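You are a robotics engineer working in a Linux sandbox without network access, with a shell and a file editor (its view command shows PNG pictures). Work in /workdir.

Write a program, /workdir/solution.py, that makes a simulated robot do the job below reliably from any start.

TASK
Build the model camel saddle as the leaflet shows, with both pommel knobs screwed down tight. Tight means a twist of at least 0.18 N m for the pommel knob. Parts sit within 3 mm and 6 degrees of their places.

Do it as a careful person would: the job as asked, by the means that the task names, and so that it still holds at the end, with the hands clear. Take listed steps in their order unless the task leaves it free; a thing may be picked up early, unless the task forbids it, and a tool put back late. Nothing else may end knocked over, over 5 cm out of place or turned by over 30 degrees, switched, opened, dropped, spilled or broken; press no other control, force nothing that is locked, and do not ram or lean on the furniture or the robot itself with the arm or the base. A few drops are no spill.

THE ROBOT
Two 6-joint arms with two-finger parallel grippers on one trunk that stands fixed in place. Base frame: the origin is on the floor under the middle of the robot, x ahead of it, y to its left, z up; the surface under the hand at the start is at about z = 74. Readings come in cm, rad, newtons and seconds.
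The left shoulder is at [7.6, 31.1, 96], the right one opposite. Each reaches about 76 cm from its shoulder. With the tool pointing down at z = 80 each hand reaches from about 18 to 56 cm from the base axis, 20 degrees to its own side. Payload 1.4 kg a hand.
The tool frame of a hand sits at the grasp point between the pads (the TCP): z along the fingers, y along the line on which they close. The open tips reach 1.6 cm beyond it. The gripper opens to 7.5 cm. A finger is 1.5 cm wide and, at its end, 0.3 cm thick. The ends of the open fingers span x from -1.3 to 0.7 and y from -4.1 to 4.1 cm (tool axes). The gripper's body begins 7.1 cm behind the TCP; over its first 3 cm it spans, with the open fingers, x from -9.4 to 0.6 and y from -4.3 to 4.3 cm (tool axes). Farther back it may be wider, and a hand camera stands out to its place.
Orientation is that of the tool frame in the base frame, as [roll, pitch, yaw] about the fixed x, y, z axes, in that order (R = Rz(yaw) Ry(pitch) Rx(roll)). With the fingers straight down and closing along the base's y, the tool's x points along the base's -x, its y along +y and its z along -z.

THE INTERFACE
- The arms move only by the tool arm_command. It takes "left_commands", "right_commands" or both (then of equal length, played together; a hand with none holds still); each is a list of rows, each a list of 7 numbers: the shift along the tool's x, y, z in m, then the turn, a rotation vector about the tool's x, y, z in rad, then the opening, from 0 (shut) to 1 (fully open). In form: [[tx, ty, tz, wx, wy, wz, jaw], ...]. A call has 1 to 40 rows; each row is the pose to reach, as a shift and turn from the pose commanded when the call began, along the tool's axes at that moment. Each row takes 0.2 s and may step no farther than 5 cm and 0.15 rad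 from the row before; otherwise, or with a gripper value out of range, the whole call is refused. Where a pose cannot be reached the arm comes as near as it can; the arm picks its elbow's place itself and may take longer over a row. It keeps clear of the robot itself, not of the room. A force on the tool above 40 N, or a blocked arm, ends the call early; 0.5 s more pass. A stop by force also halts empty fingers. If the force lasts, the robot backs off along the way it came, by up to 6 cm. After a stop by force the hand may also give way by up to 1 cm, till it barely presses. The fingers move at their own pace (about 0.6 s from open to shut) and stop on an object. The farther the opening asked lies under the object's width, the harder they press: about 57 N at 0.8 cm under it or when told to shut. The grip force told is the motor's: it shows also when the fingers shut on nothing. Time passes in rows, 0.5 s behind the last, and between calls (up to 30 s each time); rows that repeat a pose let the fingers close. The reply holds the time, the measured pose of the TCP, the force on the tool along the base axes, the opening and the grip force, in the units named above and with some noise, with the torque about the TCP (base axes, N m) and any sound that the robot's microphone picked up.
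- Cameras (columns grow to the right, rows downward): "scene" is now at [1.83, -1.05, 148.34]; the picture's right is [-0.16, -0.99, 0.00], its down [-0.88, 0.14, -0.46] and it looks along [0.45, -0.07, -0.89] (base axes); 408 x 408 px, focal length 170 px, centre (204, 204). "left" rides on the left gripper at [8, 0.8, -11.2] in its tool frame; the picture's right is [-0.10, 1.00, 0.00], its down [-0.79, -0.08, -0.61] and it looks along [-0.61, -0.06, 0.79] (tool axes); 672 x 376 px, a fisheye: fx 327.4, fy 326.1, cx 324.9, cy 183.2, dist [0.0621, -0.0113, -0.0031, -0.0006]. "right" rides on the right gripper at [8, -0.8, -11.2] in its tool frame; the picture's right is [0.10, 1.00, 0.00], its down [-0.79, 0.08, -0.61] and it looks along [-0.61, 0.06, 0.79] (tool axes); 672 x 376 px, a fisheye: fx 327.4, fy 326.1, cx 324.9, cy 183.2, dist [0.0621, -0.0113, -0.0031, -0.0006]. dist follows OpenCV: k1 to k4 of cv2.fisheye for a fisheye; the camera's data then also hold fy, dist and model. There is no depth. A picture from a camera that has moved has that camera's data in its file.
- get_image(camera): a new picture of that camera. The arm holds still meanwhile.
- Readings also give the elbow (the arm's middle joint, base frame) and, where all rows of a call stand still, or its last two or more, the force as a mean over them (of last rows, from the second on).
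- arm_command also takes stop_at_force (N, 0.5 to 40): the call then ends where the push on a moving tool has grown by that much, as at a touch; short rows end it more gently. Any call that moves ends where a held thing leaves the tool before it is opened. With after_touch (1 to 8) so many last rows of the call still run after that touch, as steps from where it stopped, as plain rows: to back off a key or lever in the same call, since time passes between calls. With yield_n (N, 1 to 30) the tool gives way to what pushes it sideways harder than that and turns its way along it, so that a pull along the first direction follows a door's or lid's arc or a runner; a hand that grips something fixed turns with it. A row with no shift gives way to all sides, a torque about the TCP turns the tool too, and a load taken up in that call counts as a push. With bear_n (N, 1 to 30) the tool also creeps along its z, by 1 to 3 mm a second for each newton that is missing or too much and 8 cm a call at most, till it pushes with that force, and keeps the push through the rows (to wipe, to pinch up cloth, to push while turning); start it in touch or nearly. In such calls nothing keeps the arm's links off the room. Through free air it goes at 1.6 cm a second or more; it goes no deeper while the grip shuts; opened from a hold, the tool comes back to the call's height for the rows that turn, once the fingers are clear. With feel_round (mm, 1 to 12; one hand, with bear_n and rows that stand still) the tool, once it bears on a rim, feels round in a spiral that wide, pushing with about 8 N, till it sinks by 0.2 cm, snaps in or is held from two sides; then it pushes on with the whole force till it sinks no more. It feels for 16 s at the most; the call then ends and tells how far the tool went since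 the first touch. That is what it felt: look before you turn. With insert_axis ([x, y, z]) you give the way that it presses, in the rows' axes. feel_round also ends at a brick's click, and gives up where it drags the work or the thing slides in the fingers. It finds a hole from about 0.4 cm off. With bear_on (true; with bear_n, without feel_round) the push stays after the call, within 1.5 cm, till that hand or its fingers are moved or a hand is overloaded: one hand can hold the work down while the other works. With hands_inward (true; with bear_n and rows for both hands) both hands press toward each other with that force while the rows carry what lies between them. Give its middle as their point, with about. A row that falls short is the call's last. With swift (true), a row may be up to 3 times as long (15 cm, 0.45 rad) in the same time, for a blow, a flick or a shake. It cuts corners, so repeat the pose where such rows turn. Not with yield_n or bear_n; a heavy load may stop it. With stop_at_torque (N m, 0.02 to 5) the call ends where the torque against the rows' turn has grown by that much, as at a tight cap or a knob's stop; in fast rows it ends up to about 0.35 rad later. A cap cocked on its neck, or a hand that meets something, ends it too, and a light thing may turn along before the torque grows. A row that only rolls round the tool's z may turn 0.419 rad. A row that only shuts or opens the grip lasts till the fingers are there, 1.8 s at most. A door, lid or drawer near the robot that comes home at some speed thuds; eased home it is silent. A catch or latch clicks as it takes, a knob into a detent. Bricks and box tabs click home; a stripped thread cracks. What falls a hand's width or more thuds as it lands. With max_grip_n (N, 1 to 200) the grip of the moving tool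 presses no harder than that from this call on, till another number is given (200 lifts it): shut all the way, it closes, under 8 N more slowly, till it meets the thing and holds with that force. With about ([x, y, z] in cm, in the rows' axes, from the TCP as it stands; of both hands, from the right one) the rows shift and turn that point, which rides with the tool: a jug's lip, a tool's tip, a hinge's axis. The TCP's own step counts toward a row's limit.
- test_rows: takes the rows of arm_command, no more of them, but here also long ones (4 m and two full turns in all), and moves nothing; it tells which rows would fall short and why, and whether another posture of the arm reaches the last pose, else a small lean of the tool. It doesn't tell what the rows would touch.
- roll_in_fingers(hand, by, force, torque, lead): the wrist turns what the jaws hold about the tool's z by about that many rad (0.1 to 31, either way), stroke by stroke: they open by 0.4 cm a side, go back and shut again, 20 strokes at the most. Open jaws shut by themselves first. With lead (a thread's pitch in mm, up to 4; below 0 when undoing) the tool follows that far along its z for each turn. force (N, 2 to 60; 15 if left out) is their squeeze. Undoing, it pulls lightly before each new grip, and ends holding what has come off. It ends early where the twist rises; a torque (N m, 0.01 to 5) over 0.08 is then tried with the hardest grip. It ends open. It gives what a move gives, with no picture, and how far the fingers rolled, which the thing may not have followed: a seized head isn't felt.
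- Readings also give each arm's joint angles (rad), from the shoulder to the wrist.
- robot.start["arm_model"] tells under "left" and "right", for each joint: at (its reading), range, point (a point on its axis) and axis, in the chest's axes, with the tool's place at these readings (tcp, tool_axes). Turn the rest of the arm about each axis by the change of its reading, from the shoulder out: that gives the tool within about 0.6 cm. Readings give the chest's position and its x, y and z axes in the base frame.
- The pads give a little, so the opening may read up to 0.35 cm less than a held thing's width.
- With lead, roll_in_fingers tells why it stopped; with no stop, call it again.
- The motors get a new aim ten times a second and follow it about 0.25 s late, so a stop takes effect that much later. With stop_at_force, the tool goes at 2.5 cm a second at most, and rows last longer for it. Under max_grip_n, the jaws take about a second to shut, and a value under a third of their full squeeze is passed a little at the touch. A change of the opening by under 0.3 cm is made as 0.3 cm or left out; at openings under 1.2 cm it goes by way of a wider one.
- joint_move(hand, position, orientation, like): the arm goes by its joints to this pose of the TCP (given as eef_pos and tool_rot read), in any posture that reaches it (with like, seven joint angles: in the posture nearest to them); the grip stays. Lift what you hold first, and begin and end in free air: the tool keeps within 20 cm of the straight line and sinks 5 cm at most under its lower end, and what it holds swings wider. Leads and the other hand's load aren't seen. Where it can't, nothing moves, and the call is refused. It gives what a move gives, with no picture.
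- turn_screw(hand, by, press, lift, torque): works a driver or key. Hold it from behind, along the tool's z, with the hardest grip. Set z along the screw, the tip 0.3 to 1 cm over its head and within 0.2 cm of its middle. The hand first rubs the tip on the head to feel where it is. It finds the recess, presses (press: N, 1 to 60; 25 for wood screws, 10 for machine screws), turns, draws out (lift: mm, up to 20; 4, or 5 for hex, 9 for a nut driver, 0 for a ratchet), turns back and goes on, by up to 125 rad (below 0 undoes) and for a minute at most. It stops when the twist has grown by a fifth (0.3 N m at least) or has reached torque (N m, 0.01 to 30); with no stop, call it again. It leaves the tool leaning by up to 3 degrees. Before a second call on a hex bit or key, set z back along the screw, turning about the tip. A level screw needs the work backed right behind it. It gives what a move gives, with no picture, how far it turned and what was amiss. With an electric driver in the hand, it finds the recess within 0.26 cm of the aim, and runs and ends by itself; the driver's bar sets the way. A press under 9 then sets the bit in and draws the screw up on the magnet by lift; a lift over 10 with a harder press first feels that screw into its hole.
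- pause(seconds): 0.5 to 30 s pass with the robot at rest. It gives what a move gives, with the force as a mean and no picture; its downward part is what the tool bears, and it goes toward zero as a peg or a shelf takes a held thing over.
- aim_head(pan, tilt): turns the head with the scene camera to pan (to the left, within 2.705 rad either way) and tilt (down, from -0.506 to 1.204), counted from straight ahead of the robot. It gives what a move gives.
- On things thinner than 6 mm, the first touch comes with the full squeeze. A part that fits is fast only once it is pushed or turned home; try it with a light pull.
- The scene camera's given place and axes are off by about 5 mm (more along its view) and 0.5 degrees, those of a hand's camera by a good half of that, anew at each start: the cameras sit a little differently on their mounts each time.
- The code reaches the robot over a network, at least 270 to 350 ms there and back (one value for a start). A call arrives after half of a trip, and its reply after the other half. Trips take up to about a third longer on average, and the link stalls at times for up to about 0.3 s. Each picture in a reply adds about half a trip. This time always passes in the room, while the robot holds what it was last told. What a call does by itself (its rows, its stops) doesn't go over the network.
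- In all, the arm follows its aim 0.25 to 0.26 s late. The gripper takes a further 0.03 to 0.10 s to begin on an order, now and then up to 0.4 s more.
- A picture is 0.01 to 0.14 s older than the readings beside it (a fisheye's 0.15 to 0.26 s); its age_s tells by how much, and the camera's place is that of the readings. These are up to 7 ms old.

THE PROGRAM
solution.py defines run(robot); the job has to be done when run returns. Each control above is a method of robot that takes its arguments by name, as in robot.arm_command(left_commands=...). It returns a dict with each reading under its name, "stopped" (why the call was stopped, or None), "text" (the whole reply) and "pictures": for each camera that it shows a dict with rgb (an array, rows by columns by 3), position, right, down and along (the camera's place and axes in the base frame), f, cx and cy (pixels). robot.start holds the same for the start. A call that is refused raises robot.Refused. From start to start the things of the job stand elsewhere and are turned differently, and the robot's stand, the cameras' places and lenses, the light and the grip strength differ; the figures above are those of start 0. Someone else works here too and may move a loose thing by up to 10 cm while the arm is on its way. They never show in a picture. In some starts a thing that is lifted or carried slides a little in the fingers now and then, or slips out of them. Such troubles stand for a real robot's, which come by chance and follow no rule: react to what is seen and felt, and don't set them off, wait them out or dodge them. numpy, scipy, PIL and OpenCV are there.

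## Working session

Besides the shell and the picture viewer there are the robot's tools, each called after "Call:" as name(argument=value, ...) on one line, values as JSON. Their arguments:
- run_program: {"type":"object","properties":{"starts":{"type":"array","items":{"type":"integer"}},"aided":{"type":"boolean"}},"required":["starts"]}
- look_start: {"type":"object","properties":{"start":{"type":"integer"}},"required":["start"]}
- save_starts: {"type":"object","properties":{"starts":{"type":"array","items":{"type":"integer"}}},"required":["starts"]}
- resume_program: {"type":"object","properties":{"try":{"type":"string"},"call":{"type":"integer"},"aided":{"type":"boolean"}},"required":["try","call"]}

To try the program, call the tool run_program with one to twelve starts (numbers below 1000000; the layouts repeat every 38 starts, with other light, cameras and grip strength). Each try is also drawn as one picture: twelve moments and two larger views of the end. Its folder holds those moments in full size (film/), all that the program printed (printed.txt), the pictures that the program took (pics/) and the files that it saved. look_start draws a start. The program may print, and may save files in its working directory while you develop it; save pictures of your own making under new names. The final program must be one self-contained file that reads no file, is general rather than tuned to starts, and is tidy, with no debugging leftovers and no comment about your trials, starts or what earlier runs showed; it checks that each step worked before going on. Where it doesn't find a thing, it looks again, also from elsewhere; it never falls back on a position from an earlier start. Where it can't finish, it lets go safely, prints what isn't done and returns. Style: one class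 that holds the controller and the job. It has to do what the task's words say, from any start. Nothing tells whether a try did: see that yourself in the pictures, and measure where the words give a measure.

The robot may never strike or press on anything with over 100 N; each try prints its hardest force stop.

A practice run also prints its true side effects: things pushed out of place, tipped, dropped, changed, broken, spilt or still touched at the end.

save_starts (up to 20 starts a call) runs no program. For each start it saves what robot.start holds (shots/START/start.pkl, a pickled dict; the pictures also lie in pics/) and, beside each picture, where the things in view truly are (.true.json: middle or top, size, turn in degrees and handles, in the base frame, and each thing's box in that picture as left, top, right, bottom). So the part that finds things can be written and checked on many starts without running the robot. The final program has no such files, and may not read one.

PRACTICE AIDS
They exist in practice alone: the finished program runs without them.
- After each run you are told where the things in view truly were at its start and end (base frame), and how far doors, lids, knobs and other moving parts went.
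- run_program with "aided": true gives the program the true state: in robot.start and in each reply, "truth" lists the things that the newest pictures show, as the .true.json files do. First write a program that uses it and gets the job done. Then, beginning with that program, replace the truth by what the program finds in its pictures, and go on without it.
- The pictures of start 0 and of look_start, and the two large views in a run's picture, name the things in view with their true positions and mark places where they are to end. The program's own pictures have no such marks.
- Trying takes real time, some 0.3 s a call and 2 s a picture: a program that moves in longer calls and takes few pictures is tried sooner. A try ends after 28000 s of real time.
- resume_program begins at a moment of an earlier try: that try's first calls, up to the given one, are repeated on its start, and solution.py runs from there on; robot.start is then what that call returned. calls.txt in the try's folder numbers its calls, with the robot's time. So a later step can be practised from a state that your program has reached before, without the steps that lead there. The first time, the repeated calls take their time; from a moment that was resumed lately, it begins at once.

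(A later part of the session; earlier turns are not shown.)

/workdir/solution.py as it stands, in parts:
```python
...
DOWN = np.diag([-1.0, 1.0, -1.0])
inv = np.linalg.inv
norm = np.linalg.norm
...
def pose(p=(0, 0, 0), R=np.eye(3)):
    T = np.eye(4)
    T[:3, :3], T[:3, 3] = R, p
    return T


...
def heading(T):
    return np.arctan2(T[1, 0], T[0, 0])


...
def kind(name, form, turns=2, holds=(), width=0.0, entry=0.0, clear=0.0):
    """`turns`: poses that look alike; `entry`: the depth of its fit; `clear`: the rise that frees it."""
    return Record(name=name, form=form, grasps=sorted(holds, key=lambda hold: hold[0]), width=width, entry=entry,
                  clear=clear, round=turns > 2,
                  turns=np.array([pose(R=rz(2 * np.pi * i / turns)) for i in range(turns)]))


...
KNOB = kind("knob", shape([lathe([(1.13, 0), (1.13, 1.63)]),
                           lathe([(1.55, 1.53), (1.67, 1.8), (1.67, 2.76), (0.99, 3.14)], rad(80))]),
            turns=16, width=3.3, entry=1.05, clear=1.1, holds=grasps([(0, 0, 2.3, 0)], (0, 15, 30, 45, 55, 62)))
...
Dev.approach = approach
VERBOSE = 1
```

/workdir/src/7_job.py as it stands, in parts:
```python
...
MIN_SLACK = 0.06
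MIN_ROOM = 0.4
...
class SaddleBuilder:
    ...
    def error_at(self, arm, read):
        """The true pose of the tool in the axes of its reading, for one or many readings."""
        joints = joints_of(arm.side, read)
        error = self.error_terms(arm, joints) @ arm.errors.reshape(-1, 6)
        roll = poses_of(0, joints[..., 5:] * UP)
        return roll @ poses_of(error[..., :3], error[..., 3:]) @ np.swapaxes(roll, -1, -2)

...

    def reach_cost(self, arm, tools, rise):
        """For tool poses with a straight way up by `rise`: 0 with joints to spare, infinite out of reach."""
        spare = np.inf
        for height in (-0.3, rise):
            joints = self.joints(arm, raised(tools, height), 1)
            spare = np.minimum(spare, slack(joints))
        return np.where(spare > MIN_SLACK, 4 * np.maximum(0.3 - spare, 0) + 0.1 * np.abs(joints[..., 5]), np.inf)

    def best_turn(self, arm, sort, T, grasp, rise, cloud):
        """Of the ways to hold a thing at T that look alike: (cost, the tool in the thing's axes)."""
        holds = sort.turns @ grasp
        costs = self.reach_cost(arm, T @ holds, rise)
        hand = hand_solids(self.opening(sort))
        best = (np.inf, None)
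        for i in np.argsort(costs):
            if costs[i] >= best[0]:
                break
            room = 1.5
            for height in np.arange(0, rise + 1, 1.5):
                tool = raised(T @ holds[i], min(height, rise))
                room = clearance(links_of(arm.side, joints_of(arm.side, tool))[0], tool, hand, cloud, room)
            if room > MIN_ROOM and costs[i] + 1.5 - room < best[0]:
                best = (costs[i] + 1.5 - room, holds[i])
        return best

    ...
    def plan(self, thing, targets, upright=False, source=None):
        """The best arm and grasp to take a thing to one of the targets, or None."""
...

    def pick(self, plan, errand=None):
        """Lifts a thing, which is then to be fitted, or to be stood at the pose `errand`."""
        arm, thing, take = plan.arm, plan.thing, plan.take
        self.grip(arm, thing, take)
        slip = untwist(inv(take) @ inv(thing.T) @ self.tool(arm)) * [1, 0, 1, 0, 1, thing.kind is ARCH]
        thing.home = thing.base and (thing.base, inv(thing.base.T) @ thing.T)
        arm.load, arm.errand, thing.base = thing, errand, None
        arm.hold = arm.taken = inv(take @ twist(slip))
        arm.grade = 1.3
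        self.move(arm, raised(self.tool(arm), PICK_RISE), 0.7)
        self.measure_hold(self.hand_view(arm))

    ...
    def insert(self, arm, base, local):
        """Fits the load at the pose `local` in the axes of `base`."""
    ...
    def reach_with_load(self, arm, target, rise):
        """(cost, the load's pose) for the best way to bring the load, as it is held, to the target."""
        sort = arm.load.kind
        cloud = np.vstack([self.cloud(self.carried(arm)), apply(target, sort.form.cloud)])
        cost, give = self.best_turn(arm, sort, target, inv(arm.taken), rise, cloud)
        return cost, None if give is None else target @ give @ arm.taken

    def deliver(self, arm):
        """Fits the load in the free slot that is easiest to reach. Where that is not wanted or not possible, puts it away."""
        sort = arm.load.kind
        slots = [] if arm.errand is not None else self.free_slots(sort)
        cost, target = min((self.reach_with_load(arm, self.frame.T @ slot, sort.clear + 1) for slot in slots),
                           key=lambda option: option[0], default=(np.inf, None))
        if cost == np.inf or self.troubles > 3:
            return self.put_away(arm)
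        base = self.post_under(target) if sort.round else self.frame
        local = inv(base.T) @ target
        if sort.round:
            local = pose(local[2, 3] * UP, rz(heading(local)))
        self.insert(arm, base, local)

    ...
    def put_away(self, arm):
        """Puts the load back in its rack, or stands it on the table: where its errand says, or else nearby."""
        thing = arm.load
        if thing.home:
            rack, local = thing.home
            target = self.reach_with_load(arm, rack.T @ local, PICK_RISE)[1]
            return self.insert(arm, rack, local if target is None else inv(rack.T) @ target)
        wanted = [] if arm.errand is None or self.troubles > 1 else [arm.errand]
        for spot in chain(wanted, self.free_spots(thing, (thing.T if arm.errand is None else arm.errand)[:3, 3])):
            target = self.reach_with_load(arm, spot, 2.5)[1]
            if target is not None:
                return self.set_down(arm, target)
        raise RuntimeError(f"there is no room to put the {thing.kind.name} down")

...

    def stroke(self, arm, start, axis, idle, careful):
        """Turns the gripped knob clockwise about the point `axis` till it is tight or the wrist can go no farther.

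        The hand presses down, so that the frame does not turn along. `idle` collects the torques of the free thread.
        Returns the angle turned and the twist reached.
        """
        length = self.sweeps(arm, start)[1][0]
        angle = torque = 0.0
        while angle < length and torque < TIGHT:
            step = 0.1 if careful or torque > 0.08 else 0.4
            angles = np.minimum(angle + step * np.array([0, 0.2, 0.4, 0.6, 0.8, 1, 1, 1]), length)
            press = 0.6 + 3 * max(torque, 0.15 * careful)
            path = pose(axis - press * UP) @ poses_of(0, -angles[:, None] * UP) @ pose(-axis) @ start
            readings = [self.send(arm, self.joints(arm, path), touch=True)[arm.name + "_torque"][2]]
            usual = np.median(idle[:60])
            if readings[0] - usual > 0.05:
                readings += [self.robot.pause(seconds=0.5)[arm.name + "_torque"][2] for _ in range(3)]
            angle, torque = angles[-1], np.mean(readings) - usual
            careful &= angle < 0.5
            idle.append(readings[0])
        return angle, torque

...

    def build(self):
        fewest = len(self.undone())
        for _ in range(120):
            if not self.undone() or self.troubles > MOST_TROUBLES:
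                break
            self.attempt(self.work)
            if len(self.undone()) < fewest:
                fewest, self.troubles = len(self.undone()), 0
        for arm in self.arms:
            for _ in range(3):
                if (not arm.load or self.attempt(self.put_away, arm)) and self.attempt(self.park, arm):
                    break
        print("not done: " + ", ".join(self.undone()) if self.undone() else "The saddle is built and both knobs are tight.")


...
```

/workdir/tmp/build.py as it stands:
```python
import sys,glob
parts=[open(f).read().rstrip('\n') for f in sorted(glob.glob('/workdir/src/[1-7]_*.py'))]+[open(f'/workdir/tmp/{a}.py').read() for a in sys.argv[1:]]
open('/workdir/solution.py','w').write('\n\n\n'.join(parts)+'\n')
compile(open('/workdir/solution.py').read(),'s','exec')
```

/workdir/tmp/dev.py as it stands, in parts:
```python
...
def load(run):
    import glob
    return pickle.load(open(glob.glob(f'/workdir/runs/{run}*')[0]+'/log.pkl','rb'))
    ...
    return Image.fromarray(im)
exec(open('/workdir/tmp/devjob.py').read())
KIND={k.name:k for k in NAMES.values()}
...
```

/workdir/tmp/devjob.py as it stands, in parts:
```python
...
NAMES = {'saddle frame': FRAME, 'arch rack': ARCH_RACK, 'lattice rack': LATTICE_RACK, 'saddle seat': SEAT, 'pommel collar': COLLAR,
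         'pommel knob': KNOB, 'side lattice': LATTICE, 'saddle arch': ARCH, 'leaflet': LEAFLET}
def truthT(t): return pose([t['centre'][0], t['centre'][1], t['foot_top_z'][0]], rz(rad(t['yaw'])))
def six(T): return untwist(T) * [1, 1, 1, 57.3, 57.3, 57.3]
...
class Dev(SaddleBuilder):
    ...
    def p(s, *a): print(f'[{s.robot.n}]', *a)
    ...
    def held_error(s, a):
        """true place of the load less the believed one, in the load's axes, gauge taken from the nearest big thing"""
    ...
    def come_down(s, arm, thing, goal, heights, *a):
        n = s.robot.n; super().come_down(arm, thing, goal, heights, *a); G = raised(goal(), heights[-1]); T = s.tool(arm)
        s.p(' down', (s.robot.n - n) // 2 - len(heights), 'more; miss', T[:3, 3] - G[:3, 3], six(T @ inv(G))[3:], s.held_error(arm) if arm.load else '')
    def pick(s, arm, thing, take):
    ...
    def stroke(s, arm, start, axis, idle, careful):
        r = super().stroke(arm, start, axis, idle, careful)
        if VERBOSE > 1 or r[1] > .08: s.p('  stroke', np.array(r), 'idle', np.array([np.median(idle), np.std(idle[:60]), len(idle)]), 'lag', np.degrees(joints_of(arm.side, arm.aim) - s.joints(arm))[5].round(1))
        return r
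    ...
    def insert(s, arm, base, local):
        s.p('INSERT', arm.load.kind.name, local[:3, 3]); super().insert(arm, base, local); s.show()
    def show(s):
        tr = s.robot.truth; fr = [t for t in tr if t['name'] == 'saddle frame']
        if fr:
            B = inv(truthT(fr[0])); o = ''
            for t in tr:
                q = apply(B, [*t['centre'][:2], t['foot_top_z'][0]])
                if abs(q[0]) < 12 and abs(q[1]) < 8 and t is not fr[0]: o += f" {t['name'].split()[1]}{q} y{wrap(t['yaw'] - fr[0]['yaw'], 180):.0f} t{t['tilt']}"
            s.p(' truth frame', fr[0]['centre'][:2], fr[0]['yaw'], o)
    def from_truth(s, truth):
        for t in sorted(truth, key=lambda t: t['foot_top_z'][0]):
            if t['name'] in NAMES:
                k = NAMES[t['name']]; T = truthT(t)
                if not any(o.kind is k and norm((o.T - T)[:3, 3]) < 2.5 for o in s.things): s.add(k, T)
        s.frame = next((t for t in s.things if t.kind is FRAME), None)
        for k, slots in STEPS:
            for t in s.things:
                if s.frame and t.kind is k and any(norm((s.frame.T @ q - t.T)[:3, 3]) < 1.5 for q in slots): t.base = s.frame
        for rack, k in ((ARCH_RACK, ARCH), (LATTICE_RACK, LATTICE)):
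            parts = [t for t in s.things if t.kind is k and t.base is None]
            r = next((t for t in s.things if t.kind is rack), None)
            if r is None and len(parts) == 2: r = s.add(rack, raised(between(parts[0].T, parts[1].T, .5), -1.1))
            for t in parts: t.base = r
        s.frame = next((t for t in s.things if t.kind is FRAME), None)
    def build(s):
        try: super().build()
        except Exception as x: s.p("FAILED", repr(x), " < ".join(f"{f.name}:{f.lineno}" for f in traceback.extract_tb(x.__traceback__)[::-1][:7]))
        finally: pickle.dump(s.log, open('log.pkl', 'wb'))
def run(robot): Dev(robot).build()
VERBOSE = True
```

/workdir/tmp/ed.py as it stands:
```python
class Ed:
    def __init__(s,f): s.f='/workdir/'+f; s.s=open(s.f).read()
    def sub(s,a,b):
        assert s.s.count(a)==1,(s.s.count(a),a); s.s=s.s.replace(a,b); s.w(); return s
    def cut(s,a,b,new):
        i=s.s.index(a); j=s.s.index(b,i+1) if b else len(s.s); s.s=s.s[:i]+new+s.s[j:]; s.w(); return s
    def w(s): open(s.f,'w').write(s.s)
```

```bash
cd /workdir && cat > tmp/e1.py <<'E'
exec(open('tmp/ed.py').read())
e=Ed('src/7_job.py')
e.sub("        thing.home = thing.base and (thing.base, inv(thing.base.T) @ thing.T)\n","        if thing.base:\n            thing.home = (thing.base, inv(thing.base.T) @ thing.T)\n")
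e.sub("        arm.grade = 1.3\n","        arm.grade, arm.troubles_before = 1.3, self.troubles\n")
e.sub('''        if cost == np.inf or self.troubles > 3:
            return self.put_away(arm)''','''        if cost == np.inf or self.troubles > arm.troubles_before + 2:
            self.troubles += arm.errand is None
            return self.put_away(arm)''')
e.sub("arm.errand is None or self.troubles > 1 else","arm.errand is None or self.troubles > arm.troubles_before + 1 else")
e.sub("def reach_cost(self, arm, tools, rise):","def reach_cost(self, arm, tools, rise, least=MIN_SLACK):")
e.sub("np.where(spare > MIN_SLACK, 4","np.where(spare > least, 4")
e.sub("def best_turn(self, arm, sort, T, grasp, rise, cloud):","def best_turn(self, arm, sort, T, grasp, rise, cloud, caution=1.0):")
e.sub("costs = self.reach_cost(arm, T @ holds, rise)","costs = self.reach_cost(arm, T @ holds, rise, caution * MIN_SLACK)")
e.sub("if room > MIN_ROOM and","if room > caution * MIN_ROOM and")
e.sub("inv(arm.taken), rise, cloud)","inv(arm.taken), rise, cloud, 0.2)")
e=Ed('tmp/devjob.py')
e.cut("    def pick(s","    def stroke(",'''    def pick(s, plan, errand=None):
        arm, thing, take = plan.arm, plan.thing, plan.take
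        s.p('PICK', arm.name[0], thing.kind.name, thing.T[:2, 3].round(), 'at', take[:2, 3].round(1), 'pitch', round(np.degrees(np.arccos(-take[2, 2]))), 'yaw', round(np.degrees(heading(take @ pose(R=DOWN)))), f'cost {plan.cost:.1f}')
        super().pick(plan, errand)
        if VERBOSE > 1: s.p(' picked w', arm.width, 'error', six(s.error_at(arm, arm.read)))
    def spot(s, view, thing, radius):
        was = thing.lost; T = thing.T; super().spot(view, thing, radius)
        if thing.T is not T:
            c = [norm((truthT(t) - thing.T)[:3, 3]) for t in s.robot.truth if NAMES.get(t['name']) is thing.kind]
            if VERBOSE > 1 or was < 99 or not c or min(c) > 2: s.p('found', thing.kind.name, thing.T[:2, 3].round(1), view.arm and view.arm.name, 'moved', round(min(norm((T - thing.T)[:3, 3]), 99), 1), 'err', c and round(min(c), 1))
    def calibrate(s, arm):
        M = arm.mount
        try: super().calibrate(arm)
        finally: s.p('calib', arm.name[0], six(inv(M) @ arm.mount)[:3], 'err', six(s.error_at(arm, arm.read)).round(1))
    def survey(s):
        super().survey(); s.p('surveyed')
    def check_seat(s, view, thing):
        T = thing.T
        try: super().check_seat(view, thing)
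        finally:
            f = s.last_fit; s.log.append(dict(n=s.robot.n, what='seat', kind=thing.kind.name, share=f.share, dz=(f.poses[0] - T)[2, 3]))
            if VERBOSE > 1 or f.share < .45 or abs((f.poses[0] - T)[2, 3]) > .2: s.p(f'  seat {f.share:.2f} dz {(f.poses[0] - T)[2, 3]:.2f}')
    def attempt(s, action, *a):
        def g(*a):
            try: action(*a)
            except Exception as x:
                s.p('TROUBLE', " < ".join(f"{f.name}:{f.lineno}" for f in traceback.extract_tb(x.__traceback__)[::-1][:9] if f.name not in ('g', 'work')).replace('SaddleBuilder', '')); raise
        if action == s.retreat: return super().attempt(action, *a)
        return super().attempt(g, *a)
''')
e.sub("        s.p(' down', (s","        s.log.append(dict(n=s.robot.n, what='down', more=(s.robot.n - n) // 2 - len(heights), err=s.held_error(arm) if arm.load else ''))\n        if VERBOSE > 1 or (s.robot.n - n) // 2 - len(heights) > 2: s.p(' down', (s")
e.sub("s.p('INSERT', arm.load.kind.name, local[:3, 3]); super().insert(arm, base, local); s.show()","n = len([e for e in s.log if e['what'] == 'down']); k = arm.load.kind\n        super().insert(arm, base, local); D = [e for e in s.log if e['what'] == 'down'][n:]\n        if k is not KNOB and len(D) > 1: s.p('INSERT tries', len(D), D[0]['err'])")
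e.sub("finally: pickle.dump(","finally: s.show(); pickle.dump(")
e.cut("    def from_truth(","    def build(","")
e.sub("VERBOSE = True","VERBOSE = 1")
e.sub("if VERBOSE > 1 or r[1] > .08: s.p('  stroke'","if VERBOSE > 1 or r[1] > .08: s.p('  stroke'")
E
python3 tmp/e1.py; echo "VERBOSE = 2" > tmp/v2.py; python3 tmp/build.py devjob && python3 -c "import solution" && python3 -m pyflakes solution.py 2>&1 | head
```

```text
python3.13: No module named pyflakes
```

Call:
run_program(starts=[0,1], aided=true)

```text
start 0: the program ran to its end; ended at 884 s after 503 calls; force stops 1, the hardest at 40 N; side effects: saddle knob is still touched; picture: runs/022_start0/film.png
truly, at the start (base frame, cm): saddle frame middle [40.3, 3.3, 75.2], turned 144.0 degrees; saddle arch middle [46.4, 27.6, 83.3], turned -88.0 degrees; side lattice middle [48.1, -23.7, 78.7], turned -93.0 degrees; pommel collar middle [31.1, 32.3, 75.5], turned 114.0 degrees; saddle arch middle [46.6, 21.2, 83.3], turned -88.0 degrees; side lattice middle [54.1, -24.0, 78.7], turned -93.0 degrees; pommel collar middle [58.8, 34.5, 75.5], turned 44.0 degrees; saddle seat middle [33.0, -35.6, 75.3], turned -131.0 degrees; pommel knob middle [61.1, -29.1, 75.5], turned 164.0 degrees; pommel knob middle [37.9, -17.0, 75.5], turned -143.0 degrees; arch rack middle [46.5, 24.4, 75.3], turned -88.0 degrees; lattice rack middle [51.1, -23.9, 75.3], turned -93.0 degrees
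truly, at the end (base frame, cm): saddle frame middle [30.2, 2.5, 75.2], turned 89.0 degrees; saddle arch middle [30.3, 10.9, 83.2], turned 89.0 degrees; side lattice middle [24.2, 2.5, 78.6], turned -91.0 degrees; pommel collar middle [30.3, 10.6, 89.2], turned 21.0 degrees; saddle arch middle [29.1, -6.9, 84.7], turned -92.0 degrees; side lattice middle [36.2, 2.4, 78.6], turned 89.0 degrees; pommel collar middle [29.1, -6.8, 90.5], turned -47.0 degrees; saddle seat middle [29.7, 2.0, 88.4], turned -94.0 degrees; pommel knob middle [61.1, -29.1, 75.5], turned 164.0 degrees; pommel knob middle [29.2, -6.8, 94.1], turned -2.0 degrees; lattice rack middle [51.1, -23.9, 75.3], turned -93.0 degrees; arch rack middle [46.5, 24.4, 75.3], turned -88.0 degrees
lieved [ 0.37  0.2  -0.69] yaw 0.0 tilt 2/0.5
[450]  down 4 more; miss [0.01 0.09 0.23] [ 0.13 -0.35  0.28] true-believed [ 0.4   0.14 -0.65] yaw 0.0 tilt 2/0.4
[483] TROUBLE send:881 < send:1709 < glide:893 < come_down:1329 < come_down:1743 < insert:1410 < insert:1783 < deliver:1454
trouble: the arm was stopped: stopped in row 5 (right hand): the force on the tool passed its limit at 40 N (the readings are from after the stop); the commanded pose is now the measured one
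trouble: row 1 steps farther than a row can; nothing moved
[484] TROUBLE _answer:54 < call:68 < f:1692 < send:878 < send:1709 < travel:1285 < approach:1308 < insert:1408 < insert:1783
trouble: row 1 steps farther than a row can; nothing moved
trouble: row 1 steps farther than a row can; nothing moved
[485] SET DOWN [ 32. -16.  74.] 0
[485] TROUBLE _answer:54 < call:68 < f:1692 < send:878 < send:1709 < travel:1285 < set_down:1375 < set_down:1780 < put_away:1476
trouble: row 1 steps farther than a row can; nothing moved
trouble: row 1 steps farther than a row can; nothing moved
[486] SET DOWN [ 32. -16.  74.] 0
[486] TROUBLE _answer:54 < call:68 < f:1692 < send:878 < send:1709 < travel:1285 < set_down:1375 < set_down:1780 < put_away:1476
trouble: row 1 steps farther than a row can; nothing moved
trouble: row 1 steps farther than a row can; nothing moved
[487] SET DOWN [ 32. -16.  74.] 0
[487] TROUBLE _answer:54 < call:68 < f:1692 < send:878 < send:1709 < travel:1285 < set_down:1375 < set_down:1780 < put_away:1476
trouble: row 1 steps farther than a row can; nothing moved
trouble: row 1 steps farther than a row can; nothing moved
[488] SET DOWN [ 32. -16.  74.] 0
[488] TROUBLE _answer:54 < call:68 < f:1692 < send:878 < send:1709 < travel:1285 < set_down:1375 < set_down:1780 < put_away:1476
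trouble: row 1 steps farther than a row can; nothing moved
trouble: row 1 steps farther than a row can; nothing moved
[489] SET DOWN [ 32. -16.  74.] 0
[489] TROUBLE _answer:54 < call:68 < f:1692 < send:878 < send:1709 < travel:1285 < set_down:1375 < set_down:1780 < put_away:1476
trouble: row 1 steps farther than a row can; nothing moved
trouble: row 1 steps farther than a row can; nothing moved
not done: fit a knob, fit a knob
[490]  truth frame [30.2, 2.5] 89.0  arch[8.4  0.05 0.9 ] y0 t3 lattice[-0.1  6.   0.9] y0 t0 collar[ 8.1   0.04 13.6 ] y-68 t1 arch[-9.42  0.94  2.4 ] y-1 t1 lattice[ 0.  -6.   0.9] y0 t0 collar[-9.32  0.94 14.9 ] y44 t4 seat[-0.51  0.49 12.2 ] y-3 t5 knob[-9.32  0.84 18.5 ] y89 t1

start 1: the program ran to its end; ended at 1391 s after 710 calls; force stops 0; side effects: none; picture: runs/022_start1/film.png
truly, at the start (base frame, cm): saddle frame middle [31.5, 4.6, 75.2], turned -169.0 degrees; saddle arch middle [48.8, 35.7, 83.3], turned -79.0 degrees; side lattice middle [43.1, -20.1, 78.7], turned -94.0 degrees; pommel collar middle [49.6, 8.1, 75.5], turned 131.0 degrees; saddle arch middle [50.0, 29.4, 83.3], turned -79.0 degrees; side lattice middle [49.1, -20.6, 78.7], turned -94.0 degrees; pommel collar middle [29.4, 19.9, 75.5], turned 116.0 degrees; saddle seat middle [28.2, -22.5, 75.3], turned 110.0 degrees; pommel knob middle [47.5, -42.7, 75.5], turned -19.0 degrees; pommel knob middle [48.9, -33.1, 75.5], turned 100.0 degrees; arch rack middle [49.4, 32.6, 75.3], turned -79.0 degrees; lattice rack middle [46.1, -20.4, 75.3], turned -94.0 degrees; leaflet middle [72.6, 2.7, 87.3], turned -90.0 degrees
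truly, at the end (base frame, cm): saddle frame middle [33.9, 2.5, 75.2], turned 105.0 degrees; saddle arch middle [31.6, 11.0, 83.2], turned -75.0 degrees; side lattice middle [28.1, 1.0, 78.6], turned -75.0 degrees; pommel collar middle [36.2, -6.0, 88.9], turned 100.0 degrees; saddle arch middle [36.2, -6.0, 83.2], turned -75.0 degrees; side lattice middle [39.7, 4.1, 78.6], turned -75.0 degrees; saddle seat middle [34.0, 2.6, 87.5], turned 105.0 degrees; pommel knob middle [47.8, -44.2, 75.5], turned -18.0 degrees; pommel knob middle [36.2, -6.0, 91.9], turned -117.0 degrees
1.8
[272] PICK l collar [30. 20.] at [0. 0.] pitch 0 yaw 45 cost 1.2
[314] PICK l collar [50.  8.] at [0. 0.] pitch 15 yaw -23 cost 1.7
[320]   match l cam [ 0.   0.  -0.   0.1  0.1  0.1] frame!!:0.44/0.40n187d0.0 icerack:0.73/0.71n73d0.0 knob:0.89/0.87n15d0.0 knob:0.81/0.71n9d0.0 collar!!:0.04/0.03n49d0.0 0.7s
[320]   match l cam [ 0.  0.  0. -0.  0. -0.] collar!!:0.10/0.05n49d0.0 0.1s
[320] TROUBLE look:1044 < approach:1318 < grip:1343 < pick:1355 < pick:1749 < fetch:1600
trouble: the collar is not where it was
[328] found collar [43.9 15.8] left moved 9.4 err 0.3
[328] surveyed
[328] PICK l collar [44. 16.] at [0. 0.] pitch 15 yaw -23 cost 1.9
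[360]   hold collar 0.73 0.60 n13 c0 [ 0.3  -0.13 -0.11 -0.28 -0.68 -0.  ] true-believed [-0.12  0.13  0.04] yaw -0.0 tilt 0/1.2
[363] PICK r knob [ 49. -33.] at [0. 0.] pitch 0 yaw 0 cost 0.9
[425]  down 4 more; miss [-0.05  0.05  0.02] [0.01 0.02 0.24] 
[615]   stroke [1.5  0.28] idle [  0.04   0.02 108.  ] lag -3.1
[626]   stroke [0.1  0.27] idle [  0.04   0.02 109.  ] lag -2.7
[629] PICK r knob [ 48. -43.] at [0. 0.] pitch 0 yaw -23 cost 1.9
[646] TROUBLE widest_sweep:1492 < insert:1406 < insert:1783 < deliver:1454
trouble: the hand has no room to turn the knob
[648] TROUBLE widest_sweep:1492 < insert:1406 < insert:1783 < deliver:1454
trouble: the hand has no room to turn the knob
[649] TROUBLE widest_sweep:1492 < insert:1406 < insert:1783 < deliver:1454
trouble: the hand has no room to turn the knob
[650] SET DOWN [ 48. -44.  74.] 0
[657] PICK r knob [ 48. -44.] at [0. 0.] pitch 0 yaw -23 cost 3.7
[673] TROUBLE widest_sweep:1492 < insert:1406 < insert:1783 < deliver:1454
trouble: the hand has no room to turn the knob
[675] TROUBLE widest_sweep:1492 < insert:1406 < insert:1783 < deliver:1454
trouble: the hand has no room to turn the knob
[676] TROUBLE widest_sweep:1492 < insert:1406 < insert:1783 < deliver:1454
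trouble: the hand has no room to turn the knob
[677] SET DOWN [ 48. -44.  74.] 0
[684] PICK r knob [ 48. -44.] at [0. 0.] pitch 0 yaw -23 cost 2.1
[700] TROUBLE widest_sweep:1492 < insert:1406 < insert:1783 < deliver:1454
trouble: the hand has no room to turn the knob
[702] SET DOWN [ 48. -44.  74.] 0
not done: fit a knob
[710]  truth frame [33.9, 2.5] 105.0  arch[8.81 0.02 0.9 ] y0 t0 lattice[0.05 5.99 0.9 ] y0 t0 collar[-8.81 -0.02 13.4 ] y-5 t0 arch[-8.81 -0.02  0.9 ] y0 t0 lattice[ 0.04 -6.02  0.9 ] y0 t0 collar[ 8.88 -0.1  13.4 ] y72 t0 seat[ 0.07 -0.12 12.2 ] y0 t0 knob[-8.81 -0.02 16.4 ] y-42 t0
```

```bash
cd /workdir && ls runs | tail -3 && cut -c1-230 runs/022_start0/printed.txt | head -60; echo; cut -c1-200 runs/022_start1/printed.txt | head -24; sed -n 480,492p runs/022_start0/calls.txt | cut -c1-300
```

```text
021_start1
022_start0
022_start1
[4] found leaflet [76.6 -8. ] None moved 99 err []
[4] found arch rack [45.9 24.7] None moved 99 err []
[4] found lattice rack [ 50.9 -23.9] None moved 99 err []
[12]   match l cam [ 0.1 -0.6 -0.3 -2.9 -1.4  0.2] frame:0.88/0.88n239d0.7 rchrack:0.81/0.80n298d0.5 icerack!!:0.43/0.16n303d0.0 seat!!:0.43/0.25n51d0.0 0.2s
[12] calib l [-0.04  0.11  0.31] err [ 0.2 -0.2 -0.3  1.2 -2.8  1. ]
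[22] calib r [ 0.21 -0.13 -0.05] err [-0.3  0.4 -0.1 -1.3 -1.6 -1.8]
[33] surveyed
[33] PICK l frame [40.  4.] at [-0. -6.] pitch 0 yaw 180 cost 1.5
[56] SET DOWN [30.  3. 74.] 90
[63] PICK r side lattice [ 48. -23.] at [-1.5  0. ] pitch 0 yaw 0 cost 0.8
[105] PICK r side lattice [ 55. -24.] at [ 1.5 -0. ] pitch 0 yaw 180 cost 1.0
[142]  down 3 more; miss [0.02 0.06 0.05] [ 0.03  0.03 -0.06] true-believed [ 0.06 -0.02  0.12] yaw 0.1 tilt 0/0.0
[149] PICK l arch [46. 28.] at [0. 0.] pitch 0 yaw 0 cost 2.2
[190] PICK l arch [47. 22.] at [0. 0.] pitch 15 yaw 180 cost 2.8
[209]   hold arch 0.59 0.52 n217 c15 [ 0.7  -0.    0.08  0.03 -2.96  2.02] true-believed [-0.48  0.01 -0.35] yaw 0.7 tilt 5/4.2
[226] PICK r seat [ 34. -35.] at [-3.  0.] pitch 10 yaw 0 cost 1.7
[250]   hold seat 0.62 0.57 n126 c2 [-0.07  0.01  0.12 -0.06  0.29  0.21] true-believed [ 0.03  0.01 -0.32] yaw 0.4 tilt 3/0.9
[264]   hold seat 0.69 0.67 n103 c2 [-0.37  0.01  0.17  0.01  2.98  0.21] true-believed [ 0.22  0.02 -0.39] yaw -0.0 tilt 2/3.0
[269] PICK l collar [31. 32.] at [0. 0.] pitch 0 yaw 0 cost 1.2
[289]   hold collar 0.73 0.71 n15 c0 [-0.12  0.01  0.03  0.01  3.51 -0.  ] true-believed [ 0.15  0.02 -0.16] yaw -0.0 tilt 0/3.8
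[291]   hold collar 0.71 0.60 n16 c0 [ 0.21 -0.   -0.43 -0.01  2.85  0.  ] true-believed [-0.19 -0.02  0.36] yaw -0.0 tilt 3/3.0
[297]   hold collar 0.61 0.61 n15 c0 [ 0.32  0.02 -0.28  0.01 -0.19  0.01] true-believed [-0.53  0.02  0.59] yaw -0.0 tilt 6/0.2
[307]   match l cam [ 0.  0.  0.  0. -0.  0.] frame!!:0.21/0.09n510d0.0 icerack!!:0.06/0.01n61d0.0 knob!!:0.16/0.14n18d0.0 0.1s
[307]   match l cam [ 0.  0.  0.  0. -0.  0.] frame!!:0.38/0.35n492d0.0 0.6s
[307] TROUBLE look:1044 < lower:1397 < <genexpr>:1403 < enters:1403 < insert:1411 < insert:1783 < deliver:1454
trouble: the frame is not where it was
[313] found frame [30.4  2.9] left moved 0.1 err 0.5
[313] surveyed
[315]   hold collar 0.70 0.56 n16 c1 [-0.29 -0.01  0.24 -0.01 -0.15 -0.  ] true-believed [-0.23  0.04  0.39] yaw -0.0 tilt 6/0.1
[332] PICK l collar [59. 35.] at [0. 0.] pitch 30 yaw 0 cost 2.2
[369] PICK r knob [ 38. -16.] at [0. 0.] pitch 0 yaw 23 cost 1.0
[401]   hold knob 0.68 0.65 n24 c1 [-0.41 -0.17  0.39 -1.44  3.51 -0.  ] true-believed [ 0.19  0.15 -0.44] yaw 0.0 tilt 1/4.0
[411]  down 4 more; miss [0.05 0.03 0.03] [ 0.29 -0.    0.08] true-believed [ 0.2   0.14 -0.35] yaw 0.0 tilt 4/0.3
[416]   hold knob 0.60 0.57 n24 c1 [-0.12 -0.07  0.24  1.89 -4.58  0.01] true-believed [ 0.45  0.22 -0.63] yaw 0.0 tilt 4/5.6
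[430]  down 4 more; miss [0.02 0.08 0.27] [ 0.28 -0.4   0.15] true-believed [ 0.37  0.2  -0.69] yaw 0.0 tilt 2/0.5
[450]  down 4 more; miss [0.01 0.09 0.23] [ 0.13 -0.35  0.28] true-believed [ 0.4   0.14 -0.65] yaw 0.0 tilt 2/0.4
[483] TROUBLE send:881 < send:1709 < glide:893 < come_down:1329 < come_down:1743 < insert:1410 < insert:1783 < deliver:1454
trouble: the arm was stopped: stopped in row 5 (right hand): the force on the tool passed its limit at 40 N (the readings are from after the stop); the commanded pose is now the measured one
trouble: row 1 steps farther than a row can; nothing moved
[484] TROUBLE _answer:54 < call:68 < f:1692 < send:878 < send:1709 < travel:1285 < approach:1308 < insert:1408 < insert:1783
trouble: row 1 steps farther than a row can; nothing moved
trouble: row 1 steps farther than a row can; nothing moved
[485] SET DOWN [ 32. -16.  74.] 0
[485] TROUBLE _answer:54 < call:68 < f:1692 < send:878 < send:1709 < travel:1285 < set_down:1375 < set_down:1780 < put_away:1476
trouble: row 1 steps farther than a row can; nothing moved
trouble: row 1 steps farther than a row can; nothing moved
[486] SET DOWN [ 32. -16.  74.] 0
[486] TROUBLE _answer:54 < call:68 < f:1692 < send:878 < send:1709 < travel:1285 < set_down:1375 < set_down:1780 < put_away:1476
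trouble: row 1 steps farther than a row can; nothing moved
trouble: row 1 steps farther than a row can; nothing moved
[487] SET DOWN [ 32. -16.  74.] 0
[487] TROUBLE _answer:54 < call:68 < f:1692 < send:878 < send:1709 < travel:1285 < set_down:1375 < set_down:1780 < put_away:1476
trouble: row 1 steps farther than a row can; nothing moved
trouble: row 1 steps farther than a row can; nothing moved
[488] SET DOWN [ 32. -16.  74.] 0
[488] TROUBLE _answer:54 < call:68 < f:1692 < send:878 < send:1709 < travel:1285 < set_down:1375 < set_down:1780 < put_away:1476
trouble: row 1 steps farther than a row can; nothing moved
trouble: row 1 steps farther than a row can; nothing moved
[489] SET DOWN [ 32. -16.  74.] 0
[489] TROUBLE _answer:54 < call:68 < f:1692 < send:878 < send:1709 < travel:1285 < set_down:1375 < set_down:1780 < put_away:1476

[5] found leaflet [73.1  3.1] None moved 99 err []
[5] found arch rack [49.7 32.9] None moved 99 err []
[5] found lattice rack [ 46.3 -19.7] None moved 99 err []
[13] calib l [ 0.36  0.12 -0.13] err [-0.   0.4 -0.  -0.2 -0.5  0. ]
[23] calib r [ 0.59 -0.13 -0.07] err [-0.1  0.1 -0.1  1.6  2.  -2.8]
[34] surveyed
[34] PICK l frame [32.  5.] at [ 0. -6.] pitch 0 yaw 0 cost 1.6
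[54] SET DOWN [34.  3. 74.] -75
[62] PICK r side lattice [ 43. -20.] at [-1.5  0. ] pitch 0 yaw 0 cost 0.9
[84]  down 3 more; miss [0.12 0.06 0.07] [ 0.15 -0.08  0.09] 
[105]  down 3 more; miss [0.08 0.01 0.  ] [-0.02  0.08  0.01] true-believed [ 0.03 -0.03  0.07] yaw -0.0 tilt 0/0.1
[112] PICK r side lattice [ 49. -20.] at [-1.5  0. ] pitch 0 yaw 0 cost 0.9
[140]   hold side lattice 0.68 0.66 n41 c0 [-0.01  0.01  0.05 -0.01  0.03 -0.1 ] true-believed [ 0.06 -0.08 -0.02] yaw 0.3 tilt 1/0.2
[146]  down 3 more; miss [-0.02 -0.   -0.02] [ 0.06  0.05 -0.01] true-believed [ 0.11 -0.16 -0.02] yaw 1.0 tilt 1/0.1
[153] PICK l arch [49. 36.] at [0. 0.] pitch 0 yaw 180 cost 2.3
[192] PICK l arch [50. 30.] at [0. 0.] pitch 15 yaw 180 cost 2.8
[231] PICK r seat [ 28. -22.] at [-3.  0.] pitch 10 yaw 0 cost 1.8
[272] PICK l collar [30. 20.] at [0. 0.] pitch 0 yaw 45 cost 1.2
[314] PICK l collar [50.  8.] at [0. 0.] pitch 15 yaw -23 cost 1.7
[320]   match l cam [ 0.   0.  -0.   0.1  0.1  0.1] frame!!:0.44/0.40n187d0.0 icerack:0.73/0.71n73d0.0 knob:0.89/0.87n15d0.0 knob:0.81/0.71n9d0.0 collar!!:0.04/0.03n49d0.0 0.7s
[320]   match l cam [ 0.  0.  0. -0.  0. -0.] collar!!:0.10/0.05n49d0.0 0.1s
[320] TROUBLE look:1044 < approach:1318 < grip:1343 < pick:1355 < pick:1749 < fetch:1600
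trouble: the collar is not where it was
[328] found collar [43.9 15.8] left moved 9.4 err 0.3
480 858.1 s get_image
481 860.8 s arm_command
482 861.1 s get_image
483 863.1 s arm_command
484 865.0 s pause
485 867.9 s pause
486 870.8 s pause
487 873.9 s pause
488 876.9 s pause
489 880.1 s pause
490 883.4 s pause
```

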